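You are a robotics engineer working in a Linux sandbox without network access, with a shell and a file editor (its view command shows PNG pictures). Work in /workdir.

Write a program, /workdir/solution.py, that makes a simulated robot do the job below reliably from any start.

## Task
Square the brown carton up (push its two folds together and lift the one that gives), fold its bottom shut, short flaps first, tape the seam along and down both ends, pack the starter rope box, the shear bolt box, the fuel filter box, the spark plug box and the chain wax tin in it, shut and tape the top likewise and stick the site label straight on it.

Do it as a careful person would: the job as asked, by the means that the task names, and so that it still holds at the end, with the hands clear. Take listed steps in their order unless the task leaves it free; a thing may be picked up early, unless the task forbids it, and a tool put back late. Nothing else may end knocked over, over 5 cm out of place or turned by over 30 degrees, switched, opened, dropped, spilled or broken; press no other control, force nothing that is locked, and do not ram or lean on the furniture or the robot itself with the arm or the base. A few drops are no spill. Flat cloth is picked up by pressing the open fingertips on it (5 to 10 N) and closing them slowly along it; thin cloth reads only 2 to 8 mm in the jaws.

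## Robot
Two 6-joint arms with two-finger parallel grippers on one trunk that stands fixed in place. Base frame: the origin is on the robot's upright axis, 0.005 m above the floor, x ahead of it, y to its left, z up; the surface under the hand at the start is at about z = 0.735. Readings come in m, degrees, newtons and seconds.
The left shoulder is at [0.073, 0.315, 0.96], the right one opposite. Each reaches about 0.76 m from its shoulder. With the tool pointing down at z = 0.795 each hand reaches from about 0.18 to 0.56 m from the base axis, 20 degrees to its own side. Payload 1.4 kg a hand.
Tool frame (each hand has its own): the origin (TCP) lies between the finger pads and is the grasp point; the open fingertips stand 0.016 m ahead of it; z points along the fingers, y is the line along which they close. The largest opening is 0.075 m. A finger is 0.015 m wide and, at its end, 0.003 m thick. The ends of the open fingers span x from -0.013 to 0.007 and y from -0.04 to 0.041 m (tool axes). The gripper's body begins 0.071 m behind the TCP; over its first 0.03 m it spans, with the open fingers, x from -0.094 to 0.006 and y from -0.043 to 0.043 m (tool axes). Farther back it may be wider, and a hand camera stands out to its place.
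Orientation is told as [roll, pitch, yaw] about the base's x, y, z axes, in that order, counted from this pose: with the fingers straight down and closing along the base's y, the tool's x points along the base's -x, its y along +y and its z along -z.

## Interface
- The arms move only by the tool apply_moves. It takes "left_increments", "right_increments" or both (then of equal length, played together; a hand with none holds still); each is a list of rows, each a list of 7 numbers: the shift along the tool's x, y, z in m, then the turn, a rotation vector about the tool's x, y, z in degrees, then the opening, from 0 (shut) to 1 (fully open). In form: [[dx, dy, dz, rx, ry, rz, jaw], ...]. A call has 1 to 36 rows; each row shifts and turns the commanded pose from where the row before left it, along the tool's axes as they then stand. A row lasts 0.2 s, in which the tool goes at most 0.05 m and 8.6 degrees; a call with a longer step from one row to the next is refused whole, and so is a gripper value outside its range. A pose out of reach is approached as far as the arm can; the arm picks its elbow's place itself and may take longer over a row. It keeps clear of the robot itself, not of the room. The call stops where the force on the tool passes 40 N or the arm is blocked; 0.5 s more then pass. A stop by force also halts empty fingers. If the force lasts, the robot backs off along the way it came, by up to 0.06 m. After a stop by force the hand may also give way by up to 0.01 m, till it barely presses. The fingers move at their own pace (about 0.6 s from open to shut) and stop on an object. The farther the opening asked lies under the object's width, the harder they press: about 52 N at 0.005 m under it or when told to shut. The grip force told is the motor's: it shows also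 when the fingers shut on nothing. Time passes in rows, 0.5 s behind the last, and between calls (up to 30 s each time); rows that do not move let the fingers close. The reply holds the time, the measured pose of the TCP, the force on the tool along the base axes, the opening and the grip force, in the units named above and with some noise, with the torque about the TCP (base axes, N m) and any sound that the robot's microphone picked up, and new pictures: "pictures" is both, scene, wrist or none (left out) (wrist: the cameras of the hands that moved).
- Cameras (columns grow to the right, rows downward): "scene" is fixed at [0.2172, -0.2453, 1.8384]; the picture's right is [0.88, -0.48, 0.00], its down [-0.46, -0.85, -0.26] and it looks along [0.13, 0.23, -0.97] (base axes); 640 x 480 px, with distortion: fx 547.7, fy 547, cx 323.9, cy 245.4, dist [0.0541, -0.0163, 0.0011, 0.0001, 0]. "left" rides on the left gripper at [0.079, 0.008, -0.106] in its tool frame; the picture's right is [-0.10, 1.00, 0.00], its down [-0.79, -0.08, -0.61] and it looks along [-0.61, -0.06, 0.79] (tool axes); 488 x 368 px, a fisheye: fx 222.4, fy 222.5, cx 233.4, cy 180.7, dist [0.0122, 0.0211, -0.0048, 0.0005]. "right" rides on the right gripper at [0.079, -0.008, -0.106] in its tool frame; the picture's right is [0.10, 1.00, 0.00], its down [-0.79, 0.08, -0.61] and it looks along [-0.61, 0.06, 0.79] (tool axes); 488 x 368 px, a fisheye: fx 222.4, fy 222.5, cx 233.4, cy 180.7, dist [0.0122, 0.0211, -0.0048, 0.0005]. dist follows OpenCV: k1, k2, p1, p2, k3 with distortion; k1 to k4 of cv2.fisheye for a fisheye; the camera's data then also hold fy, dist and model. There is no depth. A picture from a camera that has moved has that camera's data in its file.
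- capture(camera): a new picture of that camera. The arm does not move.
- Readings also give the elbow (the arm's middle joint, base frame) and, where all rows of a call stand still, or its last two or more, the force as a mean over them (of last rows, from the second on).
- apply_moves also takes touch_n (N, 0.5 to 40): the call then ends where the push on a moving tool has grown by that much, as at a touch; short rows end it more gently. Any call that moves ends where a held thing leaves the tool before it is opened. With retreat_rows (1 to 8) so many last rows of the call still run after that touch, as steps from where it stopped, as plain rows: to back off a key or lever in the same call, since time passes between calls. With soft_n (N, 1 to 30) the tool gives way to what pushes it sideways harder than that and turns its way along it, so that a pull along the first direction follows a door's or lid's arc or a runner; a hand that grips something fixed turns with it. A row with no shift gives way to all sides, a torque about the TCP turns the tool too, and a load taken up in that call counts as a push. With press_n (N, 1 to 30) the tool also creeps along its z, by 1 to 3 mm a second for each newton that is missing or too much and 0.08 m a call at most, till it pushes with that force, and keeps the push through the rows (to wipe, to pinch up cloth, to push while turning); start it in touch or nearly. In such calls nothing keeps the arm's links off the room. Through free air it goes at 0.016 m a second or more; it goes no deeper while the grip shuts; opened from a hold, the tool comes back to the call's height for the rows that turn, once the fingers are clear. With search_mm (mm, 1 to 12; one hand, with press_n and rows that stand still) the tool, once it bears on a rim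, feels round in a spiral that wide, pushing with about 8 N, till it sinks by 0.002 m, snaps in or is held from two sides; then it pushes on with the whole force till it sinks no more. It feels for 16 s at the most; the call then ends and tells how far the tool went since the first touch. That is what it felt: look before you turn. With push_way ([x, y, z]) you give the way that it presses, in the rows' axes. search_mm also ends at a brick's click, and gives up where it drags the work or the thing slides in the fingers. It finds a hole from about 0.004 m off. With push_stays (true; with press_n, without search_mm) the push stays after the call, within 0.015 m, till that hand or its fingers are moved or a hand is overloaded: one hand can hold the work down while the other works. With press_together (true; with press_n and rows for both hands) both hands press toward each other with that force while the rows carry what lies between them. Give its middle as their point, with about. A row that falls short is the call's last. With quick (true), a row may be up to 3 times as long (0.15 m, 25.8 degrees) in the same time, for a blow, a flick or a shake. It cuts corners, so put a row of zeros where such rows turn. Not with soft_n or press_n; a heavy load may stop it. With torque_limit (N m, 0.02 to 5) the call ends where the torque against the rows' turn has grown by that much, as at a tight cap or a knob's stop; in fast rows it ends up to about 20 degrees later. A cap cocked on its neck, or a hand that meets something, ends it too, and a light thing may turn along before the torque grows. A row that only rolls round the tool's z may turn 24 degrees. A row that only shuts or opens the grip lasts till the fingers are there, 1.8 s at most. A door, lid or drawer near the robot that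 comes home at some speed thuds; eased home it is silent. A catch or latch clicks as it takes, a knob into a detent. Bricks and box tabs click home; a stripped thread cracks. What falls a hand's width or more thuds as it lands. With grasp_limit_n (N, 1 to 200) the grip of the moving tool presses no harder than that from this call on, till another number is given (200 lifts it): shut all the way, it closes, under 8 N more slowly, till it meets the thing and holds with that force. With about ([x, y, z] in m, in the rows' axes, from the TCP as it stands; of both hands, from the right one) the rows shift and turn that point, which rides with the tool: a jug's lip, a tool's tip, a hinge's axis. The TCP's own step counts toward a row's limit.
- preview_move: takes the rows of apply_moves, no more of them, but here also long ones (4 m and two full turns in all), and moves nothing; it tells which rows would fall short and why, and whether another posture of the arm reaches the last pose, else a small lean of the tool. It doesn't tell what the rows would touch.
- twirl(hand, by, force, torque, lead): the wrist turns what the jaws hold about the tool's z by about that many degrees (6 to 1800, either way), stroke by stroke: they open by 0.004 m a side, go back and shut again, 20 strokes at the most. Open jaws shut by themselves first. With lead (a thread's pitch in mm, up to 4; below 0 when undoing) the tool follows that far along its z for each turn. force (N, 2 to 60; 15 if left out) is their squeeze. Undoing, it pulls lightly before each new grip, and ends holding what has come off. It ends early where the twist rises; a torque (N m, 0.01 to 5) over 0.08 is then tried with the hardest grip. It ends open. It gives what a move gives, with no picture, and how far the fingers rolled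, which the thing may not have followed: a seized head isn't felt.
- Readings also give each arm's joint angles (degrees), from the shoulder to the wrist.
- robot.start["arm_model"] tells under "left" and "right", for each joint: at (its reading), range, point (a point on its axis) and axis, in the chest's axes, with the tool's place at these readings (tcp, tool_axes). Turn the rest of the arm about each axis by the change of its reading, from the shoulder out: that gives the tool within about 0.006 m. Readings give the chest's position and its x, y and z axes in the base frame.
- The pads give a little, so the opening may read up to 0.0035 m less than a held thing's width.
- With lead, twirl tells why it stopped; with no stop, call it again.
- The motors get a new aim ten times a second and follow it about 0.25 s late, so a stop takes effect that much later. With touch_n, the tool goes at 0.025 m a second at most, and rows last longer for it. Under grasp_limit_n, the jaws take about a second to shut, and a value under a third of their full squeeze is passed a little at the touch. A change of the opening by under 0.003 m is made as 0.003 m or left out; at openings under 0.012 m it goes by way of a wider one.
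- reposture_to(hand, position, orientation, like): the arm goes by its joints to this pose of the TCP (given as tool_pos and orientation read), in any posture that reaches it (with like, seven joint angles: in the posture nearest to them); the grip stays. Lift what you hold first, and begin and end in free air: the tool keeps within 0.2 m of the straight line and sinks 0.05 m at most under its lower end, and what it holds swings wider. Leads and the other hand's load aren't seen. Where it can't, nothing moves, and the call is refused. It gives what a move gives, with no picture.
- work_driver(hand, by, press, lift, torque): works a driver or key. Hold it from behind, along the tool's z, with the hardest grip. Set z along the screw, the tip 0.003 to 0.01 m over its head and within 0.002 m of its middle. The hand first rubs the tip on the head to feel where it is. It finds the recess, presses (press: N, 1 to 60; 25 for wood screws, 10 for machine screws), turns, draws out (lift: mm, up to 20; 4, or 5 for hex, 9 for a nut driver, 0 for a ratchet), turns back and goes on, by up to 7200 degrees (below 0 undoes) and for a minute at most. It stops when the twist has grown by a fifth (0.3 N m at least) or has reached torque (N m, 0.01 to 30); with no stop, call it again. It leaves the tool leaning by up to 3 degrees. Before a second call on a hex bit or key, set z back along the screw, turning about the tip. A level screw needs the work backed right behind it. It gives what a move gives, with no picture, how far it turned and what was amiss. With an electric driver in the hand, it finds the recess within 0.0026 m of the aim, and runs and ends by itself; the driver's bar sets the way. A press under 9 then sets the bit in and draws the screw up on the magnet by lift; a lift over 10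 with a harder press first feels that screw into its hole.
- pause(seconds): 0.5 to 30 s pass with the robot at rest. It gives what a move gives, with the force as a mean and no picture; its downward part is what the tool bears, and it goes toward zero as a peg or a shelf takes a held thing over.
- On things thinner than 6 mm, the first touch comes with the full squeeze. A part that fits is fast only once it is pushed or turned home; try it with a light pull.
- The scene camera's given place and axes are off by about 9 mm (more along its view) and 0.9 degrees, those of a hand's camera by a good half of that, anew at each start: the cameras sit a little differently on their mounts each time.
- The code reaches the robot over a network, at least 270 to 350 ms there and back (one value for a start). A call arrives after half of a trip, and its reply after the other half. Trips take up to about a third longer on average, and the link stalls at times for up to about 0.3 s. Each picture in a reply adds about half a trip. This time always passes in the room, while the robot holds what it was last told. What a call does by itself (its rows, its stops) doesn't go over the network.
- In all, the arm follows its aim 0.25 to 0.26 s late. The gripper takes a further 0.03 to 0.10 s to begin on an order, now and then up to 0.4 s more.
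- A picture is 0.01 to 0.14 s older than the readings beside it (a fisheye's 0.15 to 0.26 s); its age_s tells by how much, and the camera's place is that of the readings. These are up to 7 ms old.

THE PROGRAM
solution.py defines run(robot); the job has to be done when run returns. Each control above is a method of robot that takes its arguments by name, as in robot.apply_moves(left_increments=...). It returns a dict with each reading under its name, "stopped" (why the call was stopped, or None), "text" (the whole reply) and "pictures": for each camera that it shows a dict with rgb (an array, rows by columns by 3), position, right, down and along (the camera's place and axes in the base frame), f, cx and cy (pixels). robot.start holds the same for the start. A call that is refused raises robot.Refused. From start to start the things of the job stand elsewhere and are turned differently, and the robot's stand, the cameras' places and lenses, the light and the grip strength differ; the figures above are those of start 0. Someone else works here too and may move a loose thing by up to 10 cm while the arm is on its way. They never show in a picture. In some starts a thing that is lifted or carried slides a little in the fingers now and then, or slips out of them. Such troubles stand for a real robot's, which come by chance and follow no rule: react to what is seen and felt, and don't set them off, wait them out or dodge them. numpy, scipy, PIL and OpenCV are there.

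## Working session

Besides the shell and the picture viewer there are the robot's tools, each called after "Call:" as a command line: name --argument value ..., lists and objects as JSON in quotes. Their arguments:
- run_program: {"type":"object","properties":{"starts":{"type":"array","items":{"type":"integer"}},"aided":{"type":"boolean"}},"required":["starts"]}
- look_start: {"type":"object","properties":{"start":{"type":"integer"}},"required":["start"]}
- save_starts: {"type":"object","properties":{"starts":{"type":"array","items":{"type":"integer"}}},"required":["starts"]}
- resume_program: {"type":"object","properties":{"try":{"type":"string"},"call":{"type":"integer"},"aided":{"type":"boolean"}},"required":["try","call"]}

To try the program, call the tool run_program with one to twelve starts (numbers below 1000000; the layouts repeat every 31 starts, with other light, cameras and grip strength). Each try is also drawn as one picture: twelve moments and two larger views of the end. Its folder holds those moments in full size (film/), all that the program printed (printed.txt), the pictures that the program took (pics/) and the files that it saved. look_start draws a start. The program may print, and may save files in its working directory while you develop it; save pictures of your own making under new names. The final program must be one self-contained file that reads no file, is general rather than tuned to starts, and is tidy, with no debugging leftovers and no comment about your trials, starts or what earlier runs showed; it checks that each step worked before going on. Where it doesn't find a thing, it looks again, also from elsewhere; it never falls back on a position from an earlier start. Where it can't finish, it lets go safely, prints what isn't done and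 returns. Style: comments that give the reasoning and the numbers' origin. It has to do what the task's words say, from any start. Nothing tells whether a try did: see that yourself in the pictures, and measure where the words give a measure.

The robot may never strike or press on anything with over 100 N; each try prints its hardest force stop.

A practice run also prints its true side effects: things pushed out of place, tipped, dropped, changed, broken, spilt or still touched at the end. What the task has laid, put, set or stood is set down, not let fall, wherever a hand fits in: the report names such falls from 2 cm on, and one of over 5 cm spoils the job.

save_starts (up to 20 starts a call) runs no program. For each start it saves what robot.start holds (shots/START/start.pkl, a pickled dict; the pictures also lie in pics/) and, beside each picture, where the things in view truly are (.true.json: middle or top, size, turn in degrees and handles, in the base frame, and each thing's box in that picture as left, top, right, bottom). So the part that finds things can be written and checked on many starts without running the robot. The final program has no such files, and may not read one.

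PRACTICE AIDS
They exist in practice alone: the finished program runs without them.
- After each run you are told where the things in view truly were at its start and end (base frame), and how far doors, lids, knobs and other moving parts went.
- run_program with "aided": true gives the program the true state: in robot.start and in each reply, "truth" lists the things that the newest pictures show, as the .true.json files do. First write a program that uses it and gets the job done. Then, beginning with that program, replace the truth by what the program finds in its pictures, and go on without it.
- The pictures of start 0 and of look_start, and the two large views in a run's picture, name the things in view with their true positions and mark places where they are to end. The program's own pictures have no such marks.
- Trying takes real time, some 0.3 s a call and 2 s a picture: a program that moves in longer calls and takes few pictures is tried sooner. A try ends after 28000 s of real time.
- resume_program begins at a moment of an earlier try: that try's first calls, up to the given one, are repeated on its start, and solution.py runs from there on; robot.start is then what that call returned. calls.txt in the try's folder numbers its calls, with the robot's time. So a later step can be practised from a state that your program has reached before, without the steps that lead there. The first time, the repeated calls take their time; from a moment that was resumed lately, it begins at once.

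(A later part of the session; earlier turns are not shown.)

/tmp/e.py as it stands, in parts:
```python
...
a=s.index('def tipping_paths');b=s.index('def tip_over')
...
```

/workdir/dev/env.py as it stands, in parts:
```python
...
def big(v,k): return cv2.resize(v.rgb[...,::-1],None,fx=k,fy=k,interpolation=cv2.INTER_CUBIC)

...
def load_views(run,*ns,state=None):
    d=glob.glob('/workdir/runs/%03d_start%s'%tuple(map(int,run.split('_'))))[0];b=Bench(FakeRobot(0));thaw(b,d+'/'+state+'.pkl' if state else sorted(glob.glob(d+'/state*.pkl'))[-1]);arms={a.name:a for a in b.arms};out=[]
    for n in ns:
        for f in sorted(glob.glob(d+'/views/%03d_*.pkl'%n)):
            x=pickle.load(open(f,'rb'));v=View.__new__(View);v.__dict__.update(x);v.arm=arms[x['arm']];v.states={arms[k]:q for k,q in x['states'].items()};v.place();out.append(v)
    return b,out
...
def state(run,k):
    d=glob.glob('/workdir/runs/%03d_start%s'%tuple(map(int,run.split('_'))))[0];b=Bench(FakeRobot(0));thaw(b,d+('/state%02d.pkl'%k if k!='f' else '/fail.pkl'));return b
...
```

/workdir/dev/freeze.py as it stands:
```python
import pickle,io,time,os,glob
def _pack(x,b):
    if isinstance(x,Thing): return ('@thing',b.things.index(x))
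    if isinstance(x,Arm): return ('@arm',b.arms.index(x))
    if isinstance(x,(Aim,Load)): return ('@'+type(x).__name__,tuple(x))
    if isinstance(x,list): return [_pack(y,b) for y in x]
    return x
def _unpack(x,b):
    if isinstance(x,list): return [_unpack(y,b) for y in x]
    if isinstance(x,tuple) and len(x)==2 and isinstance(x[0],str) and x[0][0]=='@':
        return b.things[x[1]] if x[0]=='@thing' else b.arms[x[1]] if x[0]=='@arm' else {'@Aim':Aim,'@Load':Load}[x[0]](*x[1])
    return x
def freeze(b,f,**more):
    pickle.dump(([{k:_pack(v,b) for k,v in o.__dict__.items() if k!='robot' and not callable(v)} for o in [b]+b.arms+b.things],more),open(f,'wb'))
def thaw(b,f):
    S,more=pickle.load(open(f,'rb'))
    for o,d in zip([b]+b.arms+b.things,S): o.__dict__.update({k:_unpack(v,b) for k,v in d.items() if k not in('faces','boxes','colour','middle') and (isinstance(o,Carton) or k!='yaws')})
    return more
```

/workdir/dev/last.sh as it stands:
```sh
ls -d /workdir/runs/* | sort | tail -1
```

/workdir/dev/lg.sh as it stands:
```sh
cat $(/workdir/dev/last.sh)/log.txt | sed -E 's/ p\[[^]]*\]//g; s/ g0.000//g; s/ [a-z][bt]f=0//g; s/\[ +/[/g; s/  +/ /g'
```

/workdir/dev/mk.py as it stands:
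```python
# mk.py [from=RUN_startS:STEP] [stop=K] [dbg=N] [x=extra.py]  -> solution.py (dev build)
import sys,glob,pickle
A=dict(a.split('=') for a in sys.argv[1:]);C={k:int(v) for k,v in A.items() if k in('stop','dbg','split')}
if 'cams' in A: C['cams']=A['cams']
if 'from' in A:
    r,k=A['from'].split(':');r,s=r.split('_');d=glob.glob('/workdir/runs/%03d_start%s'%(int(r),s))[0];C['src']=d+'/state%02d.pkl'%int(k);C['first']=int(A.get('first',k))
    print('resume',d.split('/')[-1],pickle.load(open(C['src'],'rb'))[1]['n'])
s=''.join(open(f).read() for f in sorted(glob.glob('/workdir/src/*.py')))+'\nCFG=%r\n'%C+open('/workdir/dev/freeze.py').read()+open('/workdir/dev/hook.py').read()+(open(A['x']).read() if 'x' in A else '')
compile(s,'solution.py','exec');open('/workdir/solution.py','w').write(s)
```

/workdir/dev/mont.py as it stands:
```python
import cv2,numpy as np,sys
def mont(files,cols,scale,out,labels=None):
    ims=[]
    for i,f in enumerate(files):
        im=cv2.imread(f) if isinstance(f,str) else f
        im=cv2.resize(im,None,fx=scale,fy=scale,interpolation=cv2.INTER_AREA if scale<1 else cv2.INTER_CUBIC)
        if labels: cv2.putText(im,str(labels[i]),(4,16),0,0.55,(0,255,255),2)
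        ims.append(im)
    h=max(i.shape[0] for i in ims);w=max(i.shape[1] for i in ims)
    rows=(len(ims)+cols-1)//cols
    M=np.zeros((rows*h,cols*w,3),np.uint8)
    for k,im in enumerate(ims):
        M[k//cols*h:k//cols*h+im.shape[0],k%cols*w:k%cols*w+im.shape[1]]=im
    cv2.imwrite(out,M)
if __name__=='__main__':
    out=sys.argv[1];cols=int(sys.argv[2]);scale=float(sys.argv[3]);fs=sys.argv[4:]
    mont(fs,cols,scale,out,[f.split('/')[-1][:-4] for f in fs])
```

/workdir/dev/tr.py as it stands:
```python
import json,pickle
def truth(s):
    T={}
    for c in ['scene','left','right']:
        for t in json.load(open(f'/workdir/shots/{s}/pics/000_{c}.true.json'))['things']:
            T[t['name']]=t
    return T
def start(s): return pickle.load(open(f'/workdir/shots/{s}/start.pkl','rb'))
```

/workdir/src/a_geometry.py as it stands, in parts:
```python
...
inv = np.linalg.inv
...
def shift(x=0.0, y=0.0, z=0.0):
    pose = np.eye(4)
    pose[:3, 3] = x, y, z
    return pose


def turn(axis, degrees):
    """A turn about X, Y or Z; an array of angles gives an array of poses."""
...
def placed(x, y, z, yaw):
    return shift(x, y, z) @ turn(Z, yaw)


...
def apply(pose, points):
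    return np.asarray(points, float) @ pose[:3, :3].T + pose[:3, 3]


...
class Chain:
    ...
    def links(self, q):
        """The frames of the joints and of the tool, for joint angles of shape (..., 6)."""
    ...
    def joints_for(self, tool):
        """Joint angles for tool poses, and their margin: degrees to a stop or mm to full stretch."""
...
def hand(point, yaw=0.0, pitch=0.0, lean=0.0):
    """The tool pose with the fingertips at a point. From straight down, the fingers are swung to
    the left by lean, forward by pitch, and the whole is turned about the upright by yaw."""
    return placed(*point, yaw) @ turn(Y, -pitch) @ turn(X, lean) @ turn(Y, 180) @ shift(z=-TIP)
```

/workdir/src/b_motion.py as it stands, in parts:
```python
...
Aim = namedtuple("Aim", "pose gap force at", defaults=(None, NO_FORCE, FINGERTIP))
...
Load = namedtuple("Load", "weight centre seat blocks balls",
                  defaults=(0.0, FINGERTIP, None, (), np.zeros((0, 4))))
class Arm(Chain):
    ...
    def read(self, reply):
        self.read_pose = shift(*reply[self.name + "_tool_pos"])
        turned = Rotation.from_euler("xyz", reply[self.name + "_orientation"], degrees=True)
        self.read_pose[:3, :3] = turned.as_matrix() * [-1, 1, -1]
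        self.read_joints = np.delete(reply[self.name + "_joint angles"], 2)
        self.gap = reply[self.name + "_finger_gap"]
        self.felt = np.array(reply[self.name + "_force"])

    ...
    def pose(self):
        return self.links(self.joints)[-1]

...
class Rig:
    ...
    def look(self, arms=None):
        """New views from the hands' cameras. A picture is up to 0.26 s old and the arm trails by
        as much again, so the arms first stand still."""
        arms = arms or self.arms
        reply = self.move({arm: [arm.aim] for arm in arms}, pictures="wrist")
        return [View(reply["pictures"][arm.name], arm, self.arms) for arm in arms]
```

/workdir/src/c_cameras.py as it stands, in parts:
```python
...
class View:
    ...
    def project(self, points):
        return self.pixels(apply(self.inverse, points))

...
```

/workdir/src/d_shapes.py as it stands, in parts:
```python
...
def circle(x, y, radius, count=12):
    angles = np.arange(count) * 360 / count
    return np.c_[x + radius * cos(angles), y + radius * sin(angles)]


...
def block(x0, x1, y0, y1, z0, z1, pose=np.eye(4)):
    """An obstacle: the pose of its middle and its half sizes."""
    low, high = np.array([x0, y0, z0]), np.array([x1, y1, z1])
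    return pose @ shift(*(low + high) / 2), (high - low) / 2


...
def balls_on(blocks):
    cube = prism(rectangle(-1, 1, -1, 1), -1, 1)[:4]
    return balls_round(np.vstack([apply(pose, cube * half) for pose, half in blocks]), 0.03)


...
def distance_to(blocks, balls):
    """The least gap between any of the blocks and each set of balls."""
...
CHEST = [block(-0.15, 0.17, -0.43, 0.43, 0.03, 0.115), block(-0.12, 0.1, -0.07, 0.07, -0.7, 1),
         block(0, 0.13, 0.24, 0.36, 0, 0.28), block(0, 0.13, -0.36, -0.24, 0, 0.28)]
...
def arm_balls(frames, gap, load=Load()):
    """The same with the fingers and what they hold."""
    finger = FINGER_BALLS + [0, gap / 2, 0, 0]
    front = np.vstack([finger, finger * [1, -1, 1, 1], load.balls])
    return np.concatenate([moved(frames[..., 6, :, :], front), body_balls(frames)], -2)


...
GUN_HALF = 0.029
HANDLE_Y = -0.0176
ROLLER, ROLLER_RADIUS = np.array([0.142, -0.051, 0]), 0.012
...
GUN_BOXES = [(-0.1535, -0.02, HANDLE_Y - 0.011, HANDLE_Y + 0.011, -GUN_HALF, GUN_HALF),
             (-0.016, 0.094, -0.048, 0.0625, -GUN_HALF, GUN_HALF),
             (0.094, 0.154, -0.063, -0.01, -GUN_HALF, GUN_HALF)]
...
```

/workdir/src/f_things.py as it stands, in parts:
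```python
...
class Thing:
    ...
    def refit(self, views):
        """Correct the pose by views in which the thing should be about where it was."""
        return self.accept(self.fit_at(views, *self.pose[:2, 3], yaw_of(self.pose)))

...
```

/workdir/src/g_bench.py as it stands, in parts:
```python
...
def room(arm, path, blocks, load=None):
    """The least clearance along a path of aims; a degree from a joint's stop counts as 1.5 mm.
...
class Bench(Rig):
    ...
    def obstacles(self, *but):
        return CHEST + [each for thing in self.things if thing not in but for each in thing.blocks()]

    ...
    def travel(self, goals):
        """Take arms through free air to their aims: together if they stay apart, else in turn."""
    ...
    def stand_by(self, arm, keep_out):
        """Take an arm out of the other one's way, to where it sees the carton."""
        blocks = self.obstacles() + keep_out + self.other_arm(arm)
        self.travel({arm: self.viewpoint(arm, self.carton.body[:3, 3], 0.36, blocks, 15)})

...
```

```bash
cd /workdir; sh dev/lg.sh | head -50
```

```text
== 3 tip #52 t=0
 fit #54 carton [0.396 -0.103] [-91 83 1 1 1 -1] m0.65 1080 d[0 1 0] lw=84 brown=[0.4, -0.095] -92
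 > 4/16 #56 t=144 |l e[-3 -1 2] 1d F[0 12 -3] g0 |r e[-7 4 -3] 2d F[-1 -10 2] g0 lw=90 brown=[0.399, -0.102] -92
 > 8/16 #58 t=149 |l e[-3 -1 -1] 1d F[-2 10 -2] g0 |r e[-1 5 5] 2d F[0 -10 -2] g0 lw=89 brown=[0.293, -0.091] -92
 > 12/16 #60 t=154 |l e[-3 -1 0] 1d F[-4 10 -1] g0 |r e[0 3 4] 2d F[-3 -9 -1] g0 lw=88 brown=[0.27, -0.088] -94
 > 16/16 #62 t=159 |l e[-3 -1 2] 0d F[-1 1 -2] g0 |r e[-2 3 1] 1d F[-1 1 -1] g0 lw=88 brown=[0.302, -0.092] -94
 fit #64 carton [0.374 -0.098] [-93 89 2 0 0 0] m0.75 1510 d[-6 2 2] lw=88 brown=[0.302, -0.092] -94
== 4 short #64 t=166
 fit #66 carton [0.375 -0.098] [-93 89 2 0 0 0] m0.90 1088 d[1 -1 0] lw=88 brown=[0.302, -0.092] -94
 > 4/18 #68 t=176 |l e[-1 -1 2] 1d F[-1 3 0] g0 |r e[-3 1 0] 1d F[2 -4 1] g0 lbf=9 lw=88 rbf=9 brown=[0.302, -0.091] -94
 > 8/18 #70 t=180 |l e[-1 8 -4] 2d F[2 2 5] g0 |r e[-2 -7 -5] 2d F[0 -1 5] g0 lbf=89 lw=88 rbf=92 brown=[0.302, -0.091] -94
 > 12/18 #72 t=184 |l e[-3 6 2] 2d F[-4 0 0] g0 |r e[-5 -3 1] 1d F[-2 2 1] g0 lbf=170 lw=88 rbf=168 brown=[0.302, -0.091] -94
 > 16/18 #74 t=189 |l e[-2 -1 -2] 0d F[3 0 0] g0 |r e[-1 1 1] 0d F[0 1 -1] g0 lbf=96 lw=88 rbf=95 brown=[0.302, -0.091] -94
 > 18/18 #76 t=193 |l e[-1 -1 -1] 0d F[2 -2 0] g0 |r e[-4 2 -4] 1d F[-1 2 -1] g0 lbf=96 lw=88 rbf=95 brown=[0.302, -0.091] -94
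 fit #77 carton [0.375 -0.098] [-93 89 2 90 -1 91] m0.93 1145 d[0 1 0] lbf=96 lw=88 rbf=95 brown=[0.302, -0.091] -94
== 5 turn #77 t=195
 fit #80 carton [0.374 -0.098] [-94 89 2 97 0 92] m0.78 673 d[-1 0 0] lbf=96 lw=88 rbf=95 brown=[0.302, -0.091] -94
gap right 0.0027
 > 4/12 #84 t=212 |l e[-2 -1 2] 0d F[3 0 1] g0 |r e[-2 1 -2] 0d F[-2 -2 -2] g2 lbf=96 lw=87 rbf=95 brown=[0.321, -0.055] -132
 > 8/12 #86 t=217 |l e[-2 -1 2] 0d F[3 0 0] g0 |r e[-2 1 -1] 0d F[0 0 0] g2 lbf=96 lw=87 rbf=95 brown=[0.369, -0.042] -170
 > 12/12 #88 t=221 |l e[-2 -1 2] 0d F[2 -1 2] g0 |r e[-1 0 -2] 0d F[-3 -2 -3] g39 lbf=96 lw=87 rbf=94 brown=[0.369, -0.042] -170
 fit #89 carton [0.373 -0.118] [-170 86 1 97 0 95] m0.68 1531 d[-6 3 0] lbf=96 lw=87 rbf=94 brown=[0.369, -0.042] -170
== 6 long #89 t=223
 fit #91 carton [0.374 -0.116] [-171 88 0 97 0 95] m0.84 1442 d[1 1 -1] lbf=96 rbf=94 brown=[0.369, -0.042] -170
 > 4/17 #93 t=234 |l e[-1 -1 0] 1d F[-3 7 -1] g0 |r e[-4 1 -1] 1d F[2 -5 0] g0 bbf=9 fbf=10 rbf=94 brown=[0.369, -0.039] -171
 > 8/17 #95 t=238 |l e[-1 1 -2] 1d F[1 5 6] g0 |r e[-2 -1 -3] 1d F[2 -6 6] g0 bbf=49 fbf=48 rbf=94 brown=[0.369, -0.038] -171
 > 12/17 #97 t=241 |l e[-1 3 -4] 1d F[0 0 10] g0 |r e[2 -3 -3] 1d F[0 0 9] g0 bbf=90 fbf=90 rbf=94 brown=[0.369, -0.038] -171
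 > 16/17 #99 t=246 |l e[-2 -1 1] 1d F[0 -1 -1] g0 |r e[-2 1 -2] 0d F[-3 1 -2] g0 bbf=49 fbf=49 rbf=94 brown=[0.372, -0.04] -170
 > 17/17 #101 t=250 |l e[-3 -1 0] 1d F[2 -2 2] g0 |r e[-2 1 -2] 1d F[-2 1 -1] g0 bbf=49 fbf=49 lbf=96 rbf=94 brown=[0.372, -0.04] -170
 fit #102 carton [0.378 -0.115] [-170 87 50 97 52 95] m0.87 1282 d[3 1 1] bbf=49 fbf=49 lbf=96 rbf=94 brown=[0.372, -0.04] -170
== END #102 t=252
```

```bash
cd /workdir; ls runs/067_start20 runs/067_start20/film; ls v | head -50; cat dev/vw.py
```

```text
runs/067_start20:
calls.txt
film
film.png
log.txt
pics
printed.txt
solution.py
state03.pkl
state04.pkl
state05.pkl
state06.pkl
state07.pkl
views

runs/067_start20/film:
00_92s.png
01_110s.png
02_123s.png
03_144s.png
04_154s.png
05_176s.png
06_184s.png
07_205s.png
08_217s.png
09_234s.png
10_241s.png
11_252s.png
a.png
b.png
lay0.png
lay1.png
m1.png
m2.png
sign.png
# vw.py RUN_start first last [cams=lrs] [size] [zoom]: pictures by call number (l,r wrist; s scene)
import sys;exec(open('/workdir/dev/env.py').read());import cam
a=sys.argv;ims=[];lab=[];cams=a[4] if len(a)>4 else 'lr';S=int(a[5]) if len(a)>5 else 380;zoom=float(a[6]) if len(a)>6 else 1
for run in a[1].split(','):
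  d=glob.glob('/workdir/runs/%03d_start%s'%tuple(map(int,run.split('_'))))[0];fs=sorted(glob.glob(d+'/views/*.pkl'));last=int(fs[-1].split('/')[-1][:3])
  ns=[int(x) for x in a[2].split(',')] if ',' in a[2] else range(int(a[2])%(last+1),int(a[3])%(last+1)+1)
  b=Bench(FakeRobot(0));thaw(b,sorted(glob.glob(d+'/state*.pkl'))[-1]);P=np.r_[(b.carton.pose[:2,3] if b.carton.pose is not None else [.42,0]),.82]
  for f in fs:
    n,c=os.path.basename(f)[:-4].split('_')
    if int(n) not in ns or c[0] not in cams: continue
    x=pickle.load(open(f,'rb'));im=np.ascontiguousarray(x['rgb'][...,::-1])
    if c=='scene':
        R=np.array([x['right'],x['down'],x['along']]);pr=lambda P:(lambda p:p[:2]/p[2]*x['f']+[x['cx'],x['cy']])(R@(P-x['position']));w=.33/zoom
        im=cv2.warpAffine(im,cv2.getAffineTransform(np.float32([pr(P),pr(P-w*Y),pr(P+w*X)]),np.float32([[S/2,S*.375],[S,S*.375],[S/2,-S*.125]])),(S,int(S*.75)),flags=cv2.INTER_CUBIC)
    else:
        im=cv2.getRectSubPix(im,(int(488/zoom),int(368/zoom)),(243.5-20*(zoom>1),183.5-20*(zoom>1)));im=cv2.resize(im[::-1,::-1],(S,int(S*.75)),interpolation=cv2.INTER_AREA if S*zoom<488 else cv2.INTER_CUBIC)
    ims.append(im);lab.append(n+c[0])
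mont(ims,min(len(ims),max(1,1560//S)//len(cams)*len(cams)),1,'/workdir/v/a.png',lab)
```

View /workdir/runs/067_start20/film.png

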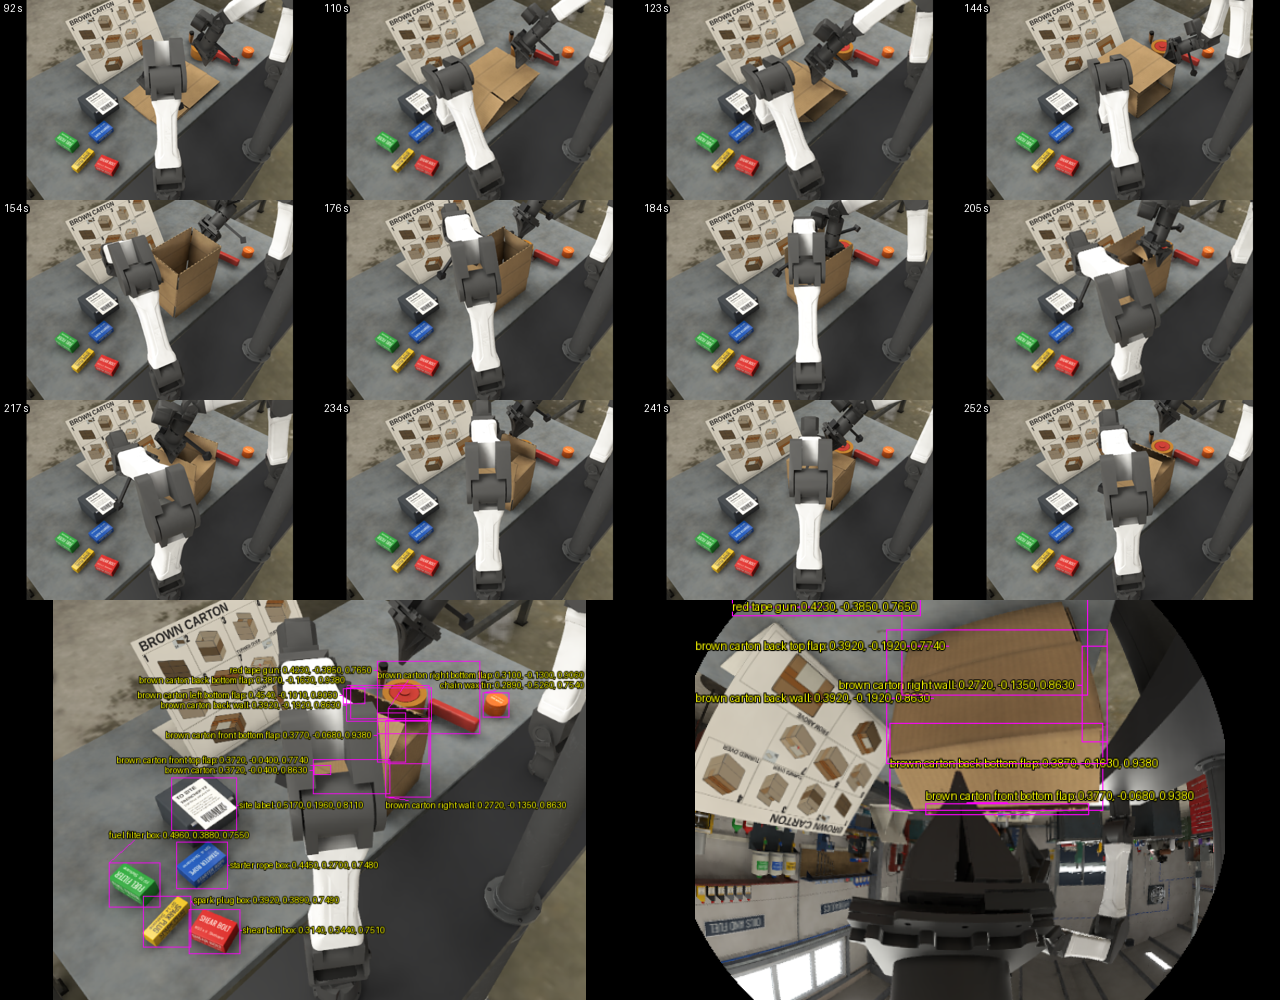

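```bash
cd /workdir; sed -n 1,75p src/c_cameras.py; cat > dev/x_gun.py <<'E'
def extra(b):
    g=b.gun;r=b.right
    b.stand_by(b.left,[])
    for p,yaw,pitch,lean in (((.06,-.01,.13),0,35,0),((.12,-.04,.07),0,35,0),((.12,-.10,.05),60,50,0),((.10,.03,.07),-30,45,0)):
        aim=Aim(g.pose@hand(p,yaw,pitch,lean),.075)
        if room(r,[aim],b.obstacles())>0:
            b.travel({r:aim});v=b.look([r]);g.refit(v)
E
python3 dev/mk.py from=67_20:7 x=dev/x_gun.py
```

```text
# ---------------------------------------------------------------- the cameras and their calibration

def camera_pose(picture):
    pose = shift(*picture["position"])
    axes = np.column_stack([picture["right"], picture["down"], picture["along"]])
    pose[:3, :3] = Rotation.from_matrix(axes).as_matrix()
    return pose


class View:
    """A picture from a hand's fisheye camera, with the state of both arms when it was taken."""

    def __init__(self, picture, arm, arms):
        self.rgb = np.ascontiguousarray(picture["rgb"], np.uint8)
        self.focal = np.array([picture["f"], picture["fy"]])
        self.centre = np.array([picture["cx"], picture["cy"]])
        self.lens = np.r_[picture["dist"][::-1], 1]
        self.arm = arm
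        self.states = {each: (each.joints - each.zero_error, each.gap) for each in arms}
        self.maps = {}
        self.place()

    def joints(self, arm):
        return self.states[arm][0] + arm.zero_error

    def place(self):
        self.pose = self.arm.links(self.joints(self.arm))[-1] @ self.arm.mount
        self.inverse = inv(self.pose)

    def project(self, points):
        return self.pixels(apply(self.inverse, points))

    def pixels(self, points):
        """Where points of the camera's frame show."""
        angle = np.minimum(np.arctan2(norm(points[..., :2]), points[..., 2]), 1.6)
        radius = angle * np.polyval(self.lens, angle ** 2)
        return unit(points[..., :2]) * radius[..., None] * self.focal + self.centre

    def rays(self, pixels):
        flat = (pixels - self.centre) / self.focal
        angles = np.linspace(0, 1.6, 400)
        angle = np.interp(norm(flat), angles * np.polyval(self.lens, angles ** 2), angles)[..., None]
        return np.concatenate([unit(flat) * np.sin(angle), np.cos(angle)], -1)


def features(view, sisters):
    """SIFT features as rays and descriptors. What stays dark in all pictures of one camera is its
    own gripper or the lens's rim, and is left out."""
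    usual = np.percentile([other.rgb[..., 1] for other in sisters], 85, axis=0)
    free = cv2.erode(np.uint8(usual > 0.6 * np.median(usual)), np.ones((9, 9)))
    sift = cv2.SIFT_create(1500, contrastThreshold=0.015)
    points, marks = sift.detectAndCompute(cv2.cvtColor(view.rgb, cv2.COLOR_RGB2GRAY), free)
    # OpenCV's doubling of the picture moves its key points by a quarter of a pixel.
    return (view.rays(np.array([point.pt for point in points]) - 0.25),
            np.sqrt(marks / marks.sum(1, keepdims=True)))


def matches(one, two, pose_one, pose_two):
    """Index pairs of features that look alike and agree with one motion of the camera."""
    alike = one[1] @ two[1].T
    i, j = np.arange(len(alike)), alike.argmax(1)
    best, mutual = alike[i, j], alike.argmax(0)[j] == i
    alike[i, j] = 0
    a, b = one[0] @ pose_one[:3, :3].T, two[0][j] @ pose_two[:3, :3].T
    roughly = np.abs(np.cross(a, b) @ unit(pose_two[:3, 3] - pose_one[:3, 3])) < 0.25
    keep = mutual & (1 - best < 0.7 * (1 - alike.max(1))) & roughly & ((a * b).sum(1) > 0.5)
    if keep.sum() < 15:
        return np.zeros((0, 2), int)
    a, b = one[0][keep], two[0][j[keep]]
    _, agree = cv2.findEssentialMat(a[:, :2] / a[:, 2:], b[:, :2] / b[:, 2:], np.eye(3),
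                                    cv2.RANSAC, 0.99, 0.008)
    return np.c_[i, j][keep][(agree[:, 0] > 0) & (agree.sum() >= 12)]

resume 067_start20 102
```

Call:
resume_program --try "067_start20" --call 102 --aided true

```text
start 20: the program ran to its end; ended at 277 s after 9 calls; force stops 0; side effects: none; picture: runs/068_start20/film.png
truly, at the start (base frame, m): brown carton middle [0.407, -0.016, 0.738], turned -91.0 degrees; starter rope box middle [0.445, 0.27, 0.748], turned 92.0 degrees; brown carton inside top [0.363, -0.015, 0.815], turned -91.0 degrees; shear bolt box middle [0.314, 0.344, 0.751], turned -160.0 degrees; fuel filter box middle [0.381, 0.162, 0.755], turned -12.0 degrees; spark plug box middle [0.392, 0.389, 0.749], turned 100.0 degrees; chain wax tin middle [0.289, -0.526, 0.754], turned -5.0 degrees; site label middle [0.517, 0.196, 0.811], turned -91.0 degrees; brown carton back bottom flap middle [0.315, -0.164, 0.747], turned to 0.0 degrees (shut 90.0, open 0.0); brown carton front bottom flap middle [0.319, -0.014, 0.738], turned to 0.0 degrees (shut 90.0, open 0.0); brown carton back wall middle [0.404, -0.166, 0.747], turned to 178.0 degrees (shut 90.0, open 0.0); brown carton left bottom flap middle [0.323, 0.021, 0.744], turned to 0.0 degrees (shut 90.0, open 0.0); brown carton left wall middle [0.408, 0.019, 0.744], turned to 2.0 degrees (shut 90.0, open 0.0); brown carton back top flap middle [0.493, -0.168, 0.747], turned to 0.0 degrees (shut 90.0, open 0.0); brown carton front top flap middle [0.496, -0.018, 0.738], turned to 0.0 degrees (shut 90.0, open 0.0); brown carton left top flap middle [0.493, 0.017, 0.744], turned to 0.0 degrees (shut 90.0, open 0.0)
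truly, at the end (base frame, m): brown carton middle [0.372, -0.04, 0.863], turned -170.0 degrees; starter rope box middle [0.445, 0.27, 0.748], turned 92.0 degrees; shear bolt box middle [0.314, 0.344, 0.751], turned -160.0 degrees; fuel filter box middle [0.496, 0.388, 0.755], turned 12.0 degrees; spark plug box middle [0.392, 0.389, 0.749], turned 100.0 degrees; chain wax tin middle [0.289, -0.526, 0.754], turned -5.0 degrees; site label middle [0.517, 0.196, 0.811], turned -91.0 degrees; red tape gun middle [0.423, -0.385, 0.765], turned 5.0 degrees; brown carton front bottom flap middle [0.377, -0.068, 0.938], turned to 49.4 degrees (shut 90.0, open 0.0); brown carton back wall middle [0.392, -0.192, 0.863], turned to 92.6 degrees (shut 90.0, open 0.0); brown carton back top flap middle [0.392, -0.192, 0.774], turned to -0.1 degrees (shut 90.0, open 0.0); brown carton right bottom flap middle [0.31, -0.13, 0.906], turned to 94.9 degrees (shut 90.0, open 0.0); brown carton back bottom flap middle [0.387, -0.163, 0.938], turned to 49.6 degrees (shut 90.0, open 0.0); brown carton left top flap middle [0.492, -0.097, 0.778], turned to 0.0 degrees (shut 90.0, open 0.0); brown carton right wall middle [0.272, -0.135, 0.863], turned to 87.4 degrees (shut 90.0, open 0.0); brown carton front top flap middle [0.372, -0.04, 0.774], turned to 0.8 degrees (shut 90.0, open 0.0)
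truly, parts that move: brown carton back bottom flap turns from 90 (shut) to 0 (open) degrees: 0 at the start, 0 to 90.4 on the way, 49.6 at the end; brown carton front bottom flap turns from 90 (shut) to 0 (open) degrees: 0 at the start, -0.5 to 90.5 on the way, 49.4 at the end; brown carton back wall turns from 90 (shut) to 0 (open) degrees: 178 at the start, 89.8 to 178 on the way, 92.6 at the end; brown carton left bottom flap turns from 90 (shut) to 0 (open) degrees: 0 at the start, 0 to 170.4 on the way, 96 at the end; brown carton left wall turns from 90 (shut) to 0 (open) degrees: 2 at the start, 2 to 90.2 on the way, 87.4 at the end; brown carton back top flap turns from 90 (shut) to 0 (open) degrees: 0 at the start, -0.1 to 0.4 on the way, -0.1 at the end; brown carton front top flap turns from 90 (shut) to 0 (open) degrees: 0 at the start, 0 to 1.1 on the way, 0.8 at the end; brown carton left top flap turns from 90 (shut) to 0 (open) degrees: 0 at the start, 0 to 0 on the way, 0 at the end
```

```bash
cd /workdir; sh dev/lg.sh | head -50; ls runs/068_start20/views
```

```text
 fit #105 tape gun NO [0.419 -0.385] [6] m0.40 393 d[0 -2 0] 
 fit #107 tape gun [0.415 -0.381] [0] m0.69 267 d[-3 3 -6] 
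 fit #109 tape gun [0.42 -0.389] [9] m0.67 674 d[4 -8 9] 
 fit #111 tape gun [0.419 -0.384] [7] m0.89 391 d[-1 4 -2] 
== END #111 t=277
105_right.pkl
107_right.pkl
109_right.pkl
111_right.pkl
```

```bash
cd /workdir; cat > /tmp/a.py <<'E'
exec(open('/workdir/dev/env.py').read())
b,V=load_views('68_20',105,107,109,111,state='state07')
b.gun.pose=placed(.419,-.385,GUN_HALF,5.3)
ims=[]
for v in V:
    k=3;im=big(v,k)
    for z in (-.029,): 
        for x in np.arange(-.02,.161,.02):
            for y in np.arange(-.06,.061,.02):
                u=v.project(apply(b.gun.pose,[x,y,-.027]));cv2.circle(im,tuple(np.int32((u+.5)*k)),2,(255,255,0) if abs(y)>.001 and abs(x-.1)>.001 else (255,0,255),-1)
    c=v.project(apply(b.gun.pose,[.08,-.01,0]))*k
    ims.append(cv2.getRectSubPix(im,(700,520),tuple(map(float,c)))[::-1,::-1].copy())
mont(ims,2,1,'/workdir/v/a.png',list('abcd'))
E
python3 /tmp/a.py
```

```text
(no output)
```

View /workdir/v/a.png

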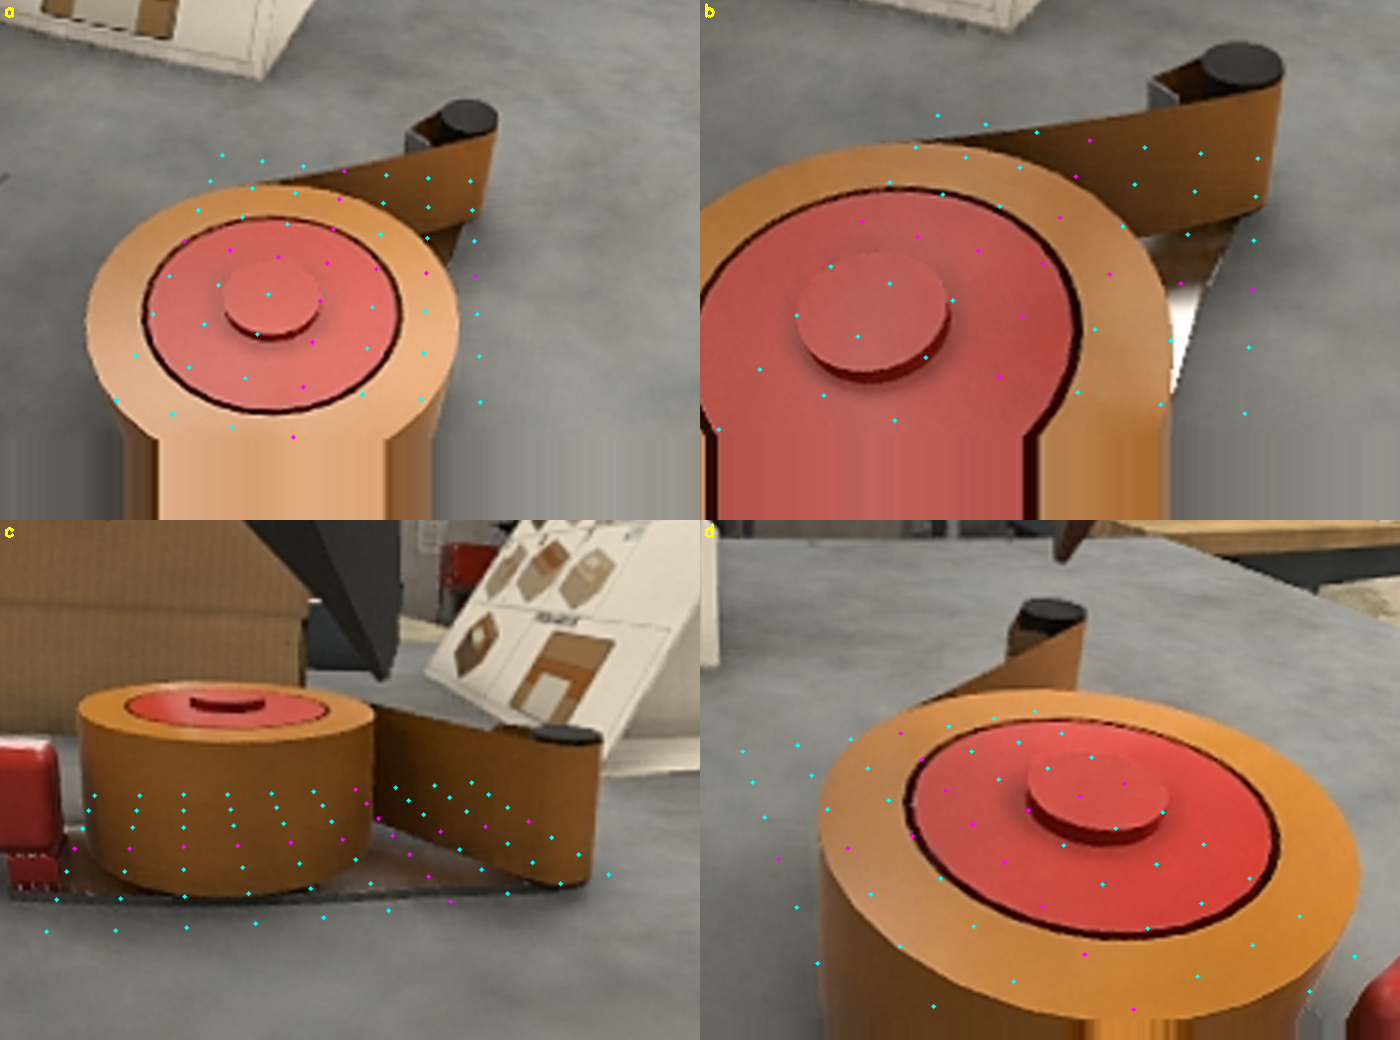

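```bash
cd /workdir; cat > /tmp/a.py <<'E'
exec(open('/workdir/dev/env.py').read())
b=state('67_20',7);r=b.right
def gun_at(top,x,z,a,psi=0): return top@placed(x,0,z,psi)@turn(X,90)@turn(Z,a-90)@shift(*-ROLLER)
def seat(beta,gx=-.05): return inv(hand([gx,HANDLE_Y,-.012],0,beta))
for H in (.1815,.109):
 for beta,af in ((35,17),):
  S=seat(beta);ld=Load(4.3,0*Z,S,[],balls_on([block(*x,S) for x in GUN_BOXES]))
  print('H',H,'beta',beta,af,' rows x, cols y=',np.arange(.1,-.36,-.05))
  for x in np.arange(.58,.29,-.04):
    row=[]
    for y in np.arange(.1,-.36,-.05):
        ok=[]
        for az in range(-30,61,5):
            top=placed(x,y,H,az)
            P=[Aim(gun_at(top,*p)@inv(S),.022) for p in ((.145,-.05,af),(.126,-.05,af),(.126,.012,af+5),(0,.012,35),(-.126,.012,48),(-.126,-.05,48),(-.13,-.05,28))]
            if room(r,P,CHEST,ld)>.004: ok.append(az)
        row.append('%3d..%3d'%(ok[0],ok[-1]) if ok else '    -   ')
    print('%.2f'%x,'|'.join(row))
E
python3 /tmp/a.py
```

```text
H 0.1815 beta 35 17  rows x, cols y= [ 0.1   0.05  0.   -0.05 -0.1  -0.15 -0.2  -0.25 -0.3  -0.35]
0.58     -   |    -   |    -   |    -   |    -   |    -   |    -   |    -   |    -   |    -   
0.54     -   |    -   |    -   |    -   |    -   |    -   |    -   |    -   |    -   |    -   
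0.50     -   |    -   |    -   |    -   |    -   |-10..-10|-15..-15|-20..-20|-25..-25|    -   
0.46     -   |    -   |    -   |    -   |  0..  0| -5..  0|-15.. -5|-20..-15|-25..-20|-30..-30
0.42     -   |    -   |    -   | 10.. 10|  5.. 10|    -   |    -   |    -   |    -   |    -   
0.38     -   |    -   |    -   |    -   |    -   |    -   |    -   |    -   |    -   |    -   
0.34     -   |    -   |    -   |    -   |    -   |    -   |    -   |    -   |    -   |    -   
0.30     -   |    -   |    -   |    -   |    -   |    -   |    -   |    -   |    -   |    -   
H 0.109 beta 35 17  rows x, cols y= [ 0.1   0.05  0.   -0.05 -0.1  -0.15 -0.2  -0.25 -0.3  -0.35]
0.58     -   |    -   |    -   |    -   |    -   |    -   |    -   |    -   |    -   |    -   
0.54     -   |    -   |    -   |    -   |    -   |    -   |    -   |    -   |    -   |    -   
0.50     -   |    -   |    -   |    -   |    -   |    -   |    -   |    -   |    -   |    -   
0.46     -   |    -   |    -   |    -   |    -   |    -   |    -   |    -   |    -   |    -   
0.42     -   |    -   |    -   |    -   |    -   |    -   |    -   |    -   |    -   |    -   
0.38     -   |    -   |    -   |    -   |    -   |    -   |    -   |    -   |    -   |    -   
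0.34     -   |    -   |    -   |    -   |    -   |    -   |    -   |    -   |    -   |    -   
0.30     -   |    -   |    -   |    -   |    -   |    -   |    -   |    -   |    -   |    -   
```

```bash
cd /workdir; cat > /tmp/g.py <<'E'
exec(open('/workdir/dev/env.py').read())
b=state('67_20',7);r=b.right
def gun_at(top,x,z,a,psi=0): return top@placed(x,0,z,psi)@turn(X,90)@turn(Z,a-90)@shift(*-ROLLER)
def seat(beta,gx=-.05,yaw=0): return inv(hand([gx,HANDLE_Y,-.012],yaw,beta))
E
cat > /tmp/a.py <<'E'
exec(open('/tmp/g.py').read())
for H,x,y,az,beta in ((.1815,.42,-.12,5,35),(.109,.42,-.12,5,35),(.109,.42,-.12,5,50),(.109,.42,-.12,5,20)):
  S=seat(beta);ld=Load(4.3,0*Z,S,[],balls_on([block(*x,S) for x in GUN_BOXES]));af=17;top=placed(x,y,H,az);print(H,x,y,az,beta)
  for p in ((.145,-.05,af),(.126,.012,af+5),(0,.012,35),(-.126,.012,48),(-.126,-.05,48),(-.13,-.05,28)):
    A=Aim(gun_at(top,*p)@inv(S),.022);q,m=r.joints_for(A.pose);print(p,q.round(),m.round(),distance_to(CHEST,arm_balls(r.links(q),.022,ld)).round(3),distance_to(CHEST,arm_balls(r.links(q),.022)).round(3))
E
python3 /tmp/a.py
```

```text
0.1815 0.42 -0.12 5 35
(0.145, -0.05, 17) [ 3. 44. 49. 72. 35. 87.] 16.0 0.174 0.174
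(0.126, 0.012, 22) [ 3. 32. 55. 73. 34. 87.] 15.0 0.179 0.179
(0, 0.012, 35) [  2. -14. 115.  48.  33.  86.] 31.0 0.167 0.167
(-0.126, 0.012, 48) [ -5. -59. 140.  63.  28.  76.] 25.0 0.038 0.038
(-0.126, -0.05, 48) [ -5. -64. 155.  53.  28.  76.] 20.0 0.001 0.001
(-0.13, -0.05, 28) [  0. -35. 137.  57.  33.  82.] 31.0 0.06 0.06
0.109 0.42 -0.12 5 35
(0.145, -0.05, 17) [ 3. 43. 68. 55. 35. 87.] 31.0 0.182 0.182
(0.126, 0.012, 22) [ 3. 30. 76. 55. 34. 87.] 31.0 0.187 0.187
(0, 0.012, 35) [  2. -12. 131.  31.  33.  86.] 31.0 0.14 0.14
(-0.126, 0.012, 48) [ -5. -65. 158.  52.  28.  76.] 17.0 -0.001 -0.001
(-0.126, -0.05, 48) [ -5. -68. 172.  40.  28.  76.] 3.0 -0.034 -0.034
(-0.13, -0.05, 28) [  0. -33. 153.  39.  33.  82.] 22.0 0.044 0.044
0.109 0.42 -0.12 5 50
(0.145, -0.05, 17) [ 6. 38. 67. 58. 50. 92.] 26.0 0.182 0.182
(0.126, 0.012, 22) [ 7. 25. 74. 58. 51. 92.] 26.0 0.188 0.188
(0, 0.012, 35) [  8. -21. 129.  35.  52.  93.] 25.0 0.139 0.139
(-0.126, 0.012, 48) [ 21. -80. 154.  51.  63. 102.] 8.0 -0.001 -0.001
(-0.126, -0.05, 48) [ 22. -92. 168.  49.  63. 103.] -4.0 -0.041 -0.041
(-0.13, -0.05, 28) [ 10. -45. 149.  44.  53.  96.] 22.0 0.04 0.04
0.109 0.42 -0.12 5 20
(0.145, -0.05, 17) [ 2. 50. 64. 57. 19. 82.] 17.0 0.183 0.183
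(0.126, 0.012, 22) [ 2. 37. 74. 56. 19. 81.] 17.0 0.185 0.185
(0, 0.012, 35) [ -0.  -1. 129.  31.  18.  76.] 16.0 0.144 0.144
(-0.126, 0.012, 48) [ -8. -39. 158.  53.  14.  50.] 12.0 0.003 0.003
(-0.126, -0.05, 48) [ -8. -27. 169.  29.  14.  49.] 6.0 -0.019 -0.019
(-0.13, -0.05, 28) [ -3. -14. 152.  38.  18.  65.] 16.0 0.06 0.06
```

```bash
cd /workdir; cat > /tmp/a.py <<'E'
exec(open('/tmp/g.py').read())
def rng(ok):
    if not ok: return '    -   '
    return '%3d%s%3d'%(ok[0],'..' if len(ok)==(ok[-1]-ok[0])/5+1 else '~~',ok[-1])
for arm,beta,af,an,gx in ((b.right,35,22,42,-.045),(b.right,22,22,42,-.045),(b.left,35,17,48,-.05)):
 for H in (.1815,.109):
  S=seat(beta,gx);ld=Load(4.3,0*Z,S,[],balls_on([block(*x,S) for x in GUN_BOXES]))
  ys=np.arange(.05,-.36,-.05)+.2*(arm.side>0)
  print(arm.name,'H',H,'beta',beta,af,ys)
  for x in np.arange(.54,.33,-.04):
    row=[]
    for y in ys:
        ok=[]
        for az in range(-130,61,5):
            top=placed(x,y,H,az)
            P=[Aim(gun_at(top,*p)@inv(S),.022) for p in ((.14,-.042,af,-6),(.126,.012,af+5),(0,.012,35),(-.126,.012,an),(-.126,-.045,an),(-.13,-.05,28))]
            if room(arm,P,CHEST,ld)>.004: ok.append(az)
        row.append(rng(ok))
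    print('%.2f'%x,'|'.join(row))
E
python3 /tmp/a.py
```

```text
right H 0.1815 beta 35 22 [ 0.05  0.   -0.05 -0.1  -0.15 -0.2  -0.25 -0.3  -0.35]
0.54     -   |    -   |    -   |    -   |-10..-10|-15..-10|-20..-15|-25..-20|-35..-30
0.50     -   |    -   |    -   |  0..  0|-10..  0|-15.. -5|-20..-10|-30..-15|-35..-25
0.46     -   | 10.. 10|  5.. 10|  0.. 10| -5..  5|-15.. -5|-20..-10|-30..-20|-35..-25
0.42  20.. 20| 15.. 20| 10.. 20|  0.. 15| -5..  0|    -   |    -   |    -   |-35..-35
0.38     -   | 25.. 30| 15.. 20|  5..  5|    -   |    -   |    -   |    -   |    -   
0.34  35.. 35| 25.. 30| 15.. 15|    -   |    -   |    -   |    -   |    -   |    -   
right H 0.109 beta 35 22 [ 0.05  0.   -0.05 -0.1  -0.15 -0.2  -0.25 -0.3  -0.35]
0.54     -   |    -   |  0..  0| -5..  0|-10..  0|-15.. -5|-20..-10|-25..-15|-35..-20
0.50     -   | 10.. 10|  5.. 10|  0.. 10| -5.. 10|-10..  5|-15..  0|-20..-10|-25..-15
0.46  15.. 15| 10.. 20| 10.. 20|  5.. 20|  5.. 15|  0..  5| -5.. -5|    -   |-20..-20
0.42  20.. 25| 20.. 30| 15.. 30| 10.. 20| 10.. 10|    -   |    -   |    -   |    -   
0.38  30.. 35| 25.. 35| 20.. 25|    -   |    -   |    -   |    -   |    -   |    -   
0.34  35.. 45| 30.. 40|    -   |    -   |    -   |    -   |    -   |    -   |    -   
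right H 0.1815 beta 22 22 [ 0.05  0.   -0.05 -0.1  -0.15 -0.2  -0.25 -0.3  -0.35]
0.54     -   |    -   |    -   |    -   |-10..-10|-15..-10|-20..-15|-25..-25|-30..-30
0.50     -   |    -   |  5..  5|  0..  0|-10..  0|-15.. -5|-20..-10|-30..-20|-35..-25
0.46     -   | 10.. 10|  5.. 10|  0.. 10| -5..  5|-15.. -5|-20..-15|-30..-20|-35..-30
0.42  20.. 20| 15.. 20| 10.. 15|  0.. 10| -5..  0|    -   |    -   |    -   |    -   
0.38     -   | 25.. 25| 15.. 20|    -   |    -   |    -   |    -   |    -   |    -   
0.34  35.. 35| 25.. 25|    -   |    -   |    -   |    -   |    -   |    -   |    -   
right H 0.109 beta 22 22 [ 0.05  0.   -0.05 -0.1  -0.15 -0.2  -0.25 -0.3  -0.35]
0.54     -   |    -   |    -   |  0..  0|-10.. -5|-15.. -5|-20..-10|-25..-15|-30..-25
0.50     -   | 10.. 10|  5.. 10|  0..  5| -5..  5|-10..  0|-15.. -5|-20..-15|-25..-20
0.46     -   | 10.. 15| 10.. 15|  5.. 15|  0..  5| -5..  0|-10..-10|-15..-15|-25..-25
0.42  20.. 25| 20.. 25| 15.. 20| 10.. 15|  5..  5|    -   |    -   |    -   |    -   
0.38  30.. 30| 25.. 30| 20.. 25|    -   |    -   |    -   |    -   |    -   |    -   
0.34  35.. 40| 30.. 30|    -   |    -   |    -   |    -   |    -   |    -   |    -   
left H 0.1815 beta 35 17 [ 0.25  0.2   0.15  0.1   0.05  0.   -0.05 -0.1  -0.15]
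0.54     -   |    -   |    -   |    -   |    -   |    -   |    -   |    -   |    -   
0.50 -35..-30|-40..-40|-45..-45|    -   |    -   |    -   |    -   |    -   |    -   
0.46 -35..-25|-40..-35|-50..-40|-55..-50|-60..-60|    -   |    -   |    -   |    -   
0.42     -   |    -   |-50..-50|-55..-50|-60..-60|    -   |    -   |    -   |    -   
0.38     -   |    -   |    -   |    -   |-65..-60|-70..-65|-75..-75|    -   |    -   
0.34     -   |    -   |    -   |    -   |    -   |    -   |    -   |    -   |    -   
left H 0.109 beta 35 17 [ 0.25  0.2   0.15  0.1   0.05  0.   -0.05 -0.1  -0.15]
0.54     -   |    -   |    -   |    -   |    -   |    -   |    -   |    -   |    -   
0.50 -20..-20|    -   |    -   |    -   |    -   |    -   |    -   |    -   |    -   
0.46     -   |    -   |-35..-35|-40..-40|-50..-50|    -   |    -   |    -   |    -   
0.42     -   |    -   |    -   |    -   |    -   |    -   |    -   |    -   |    -   
0.38     -   |    -   |    -   |    -   |    -   |    -   |    -   |    -   |    -   
0.34     -   |    -   |    -   |    -   |    -   |    -   |    -   |    -   |    -   
```

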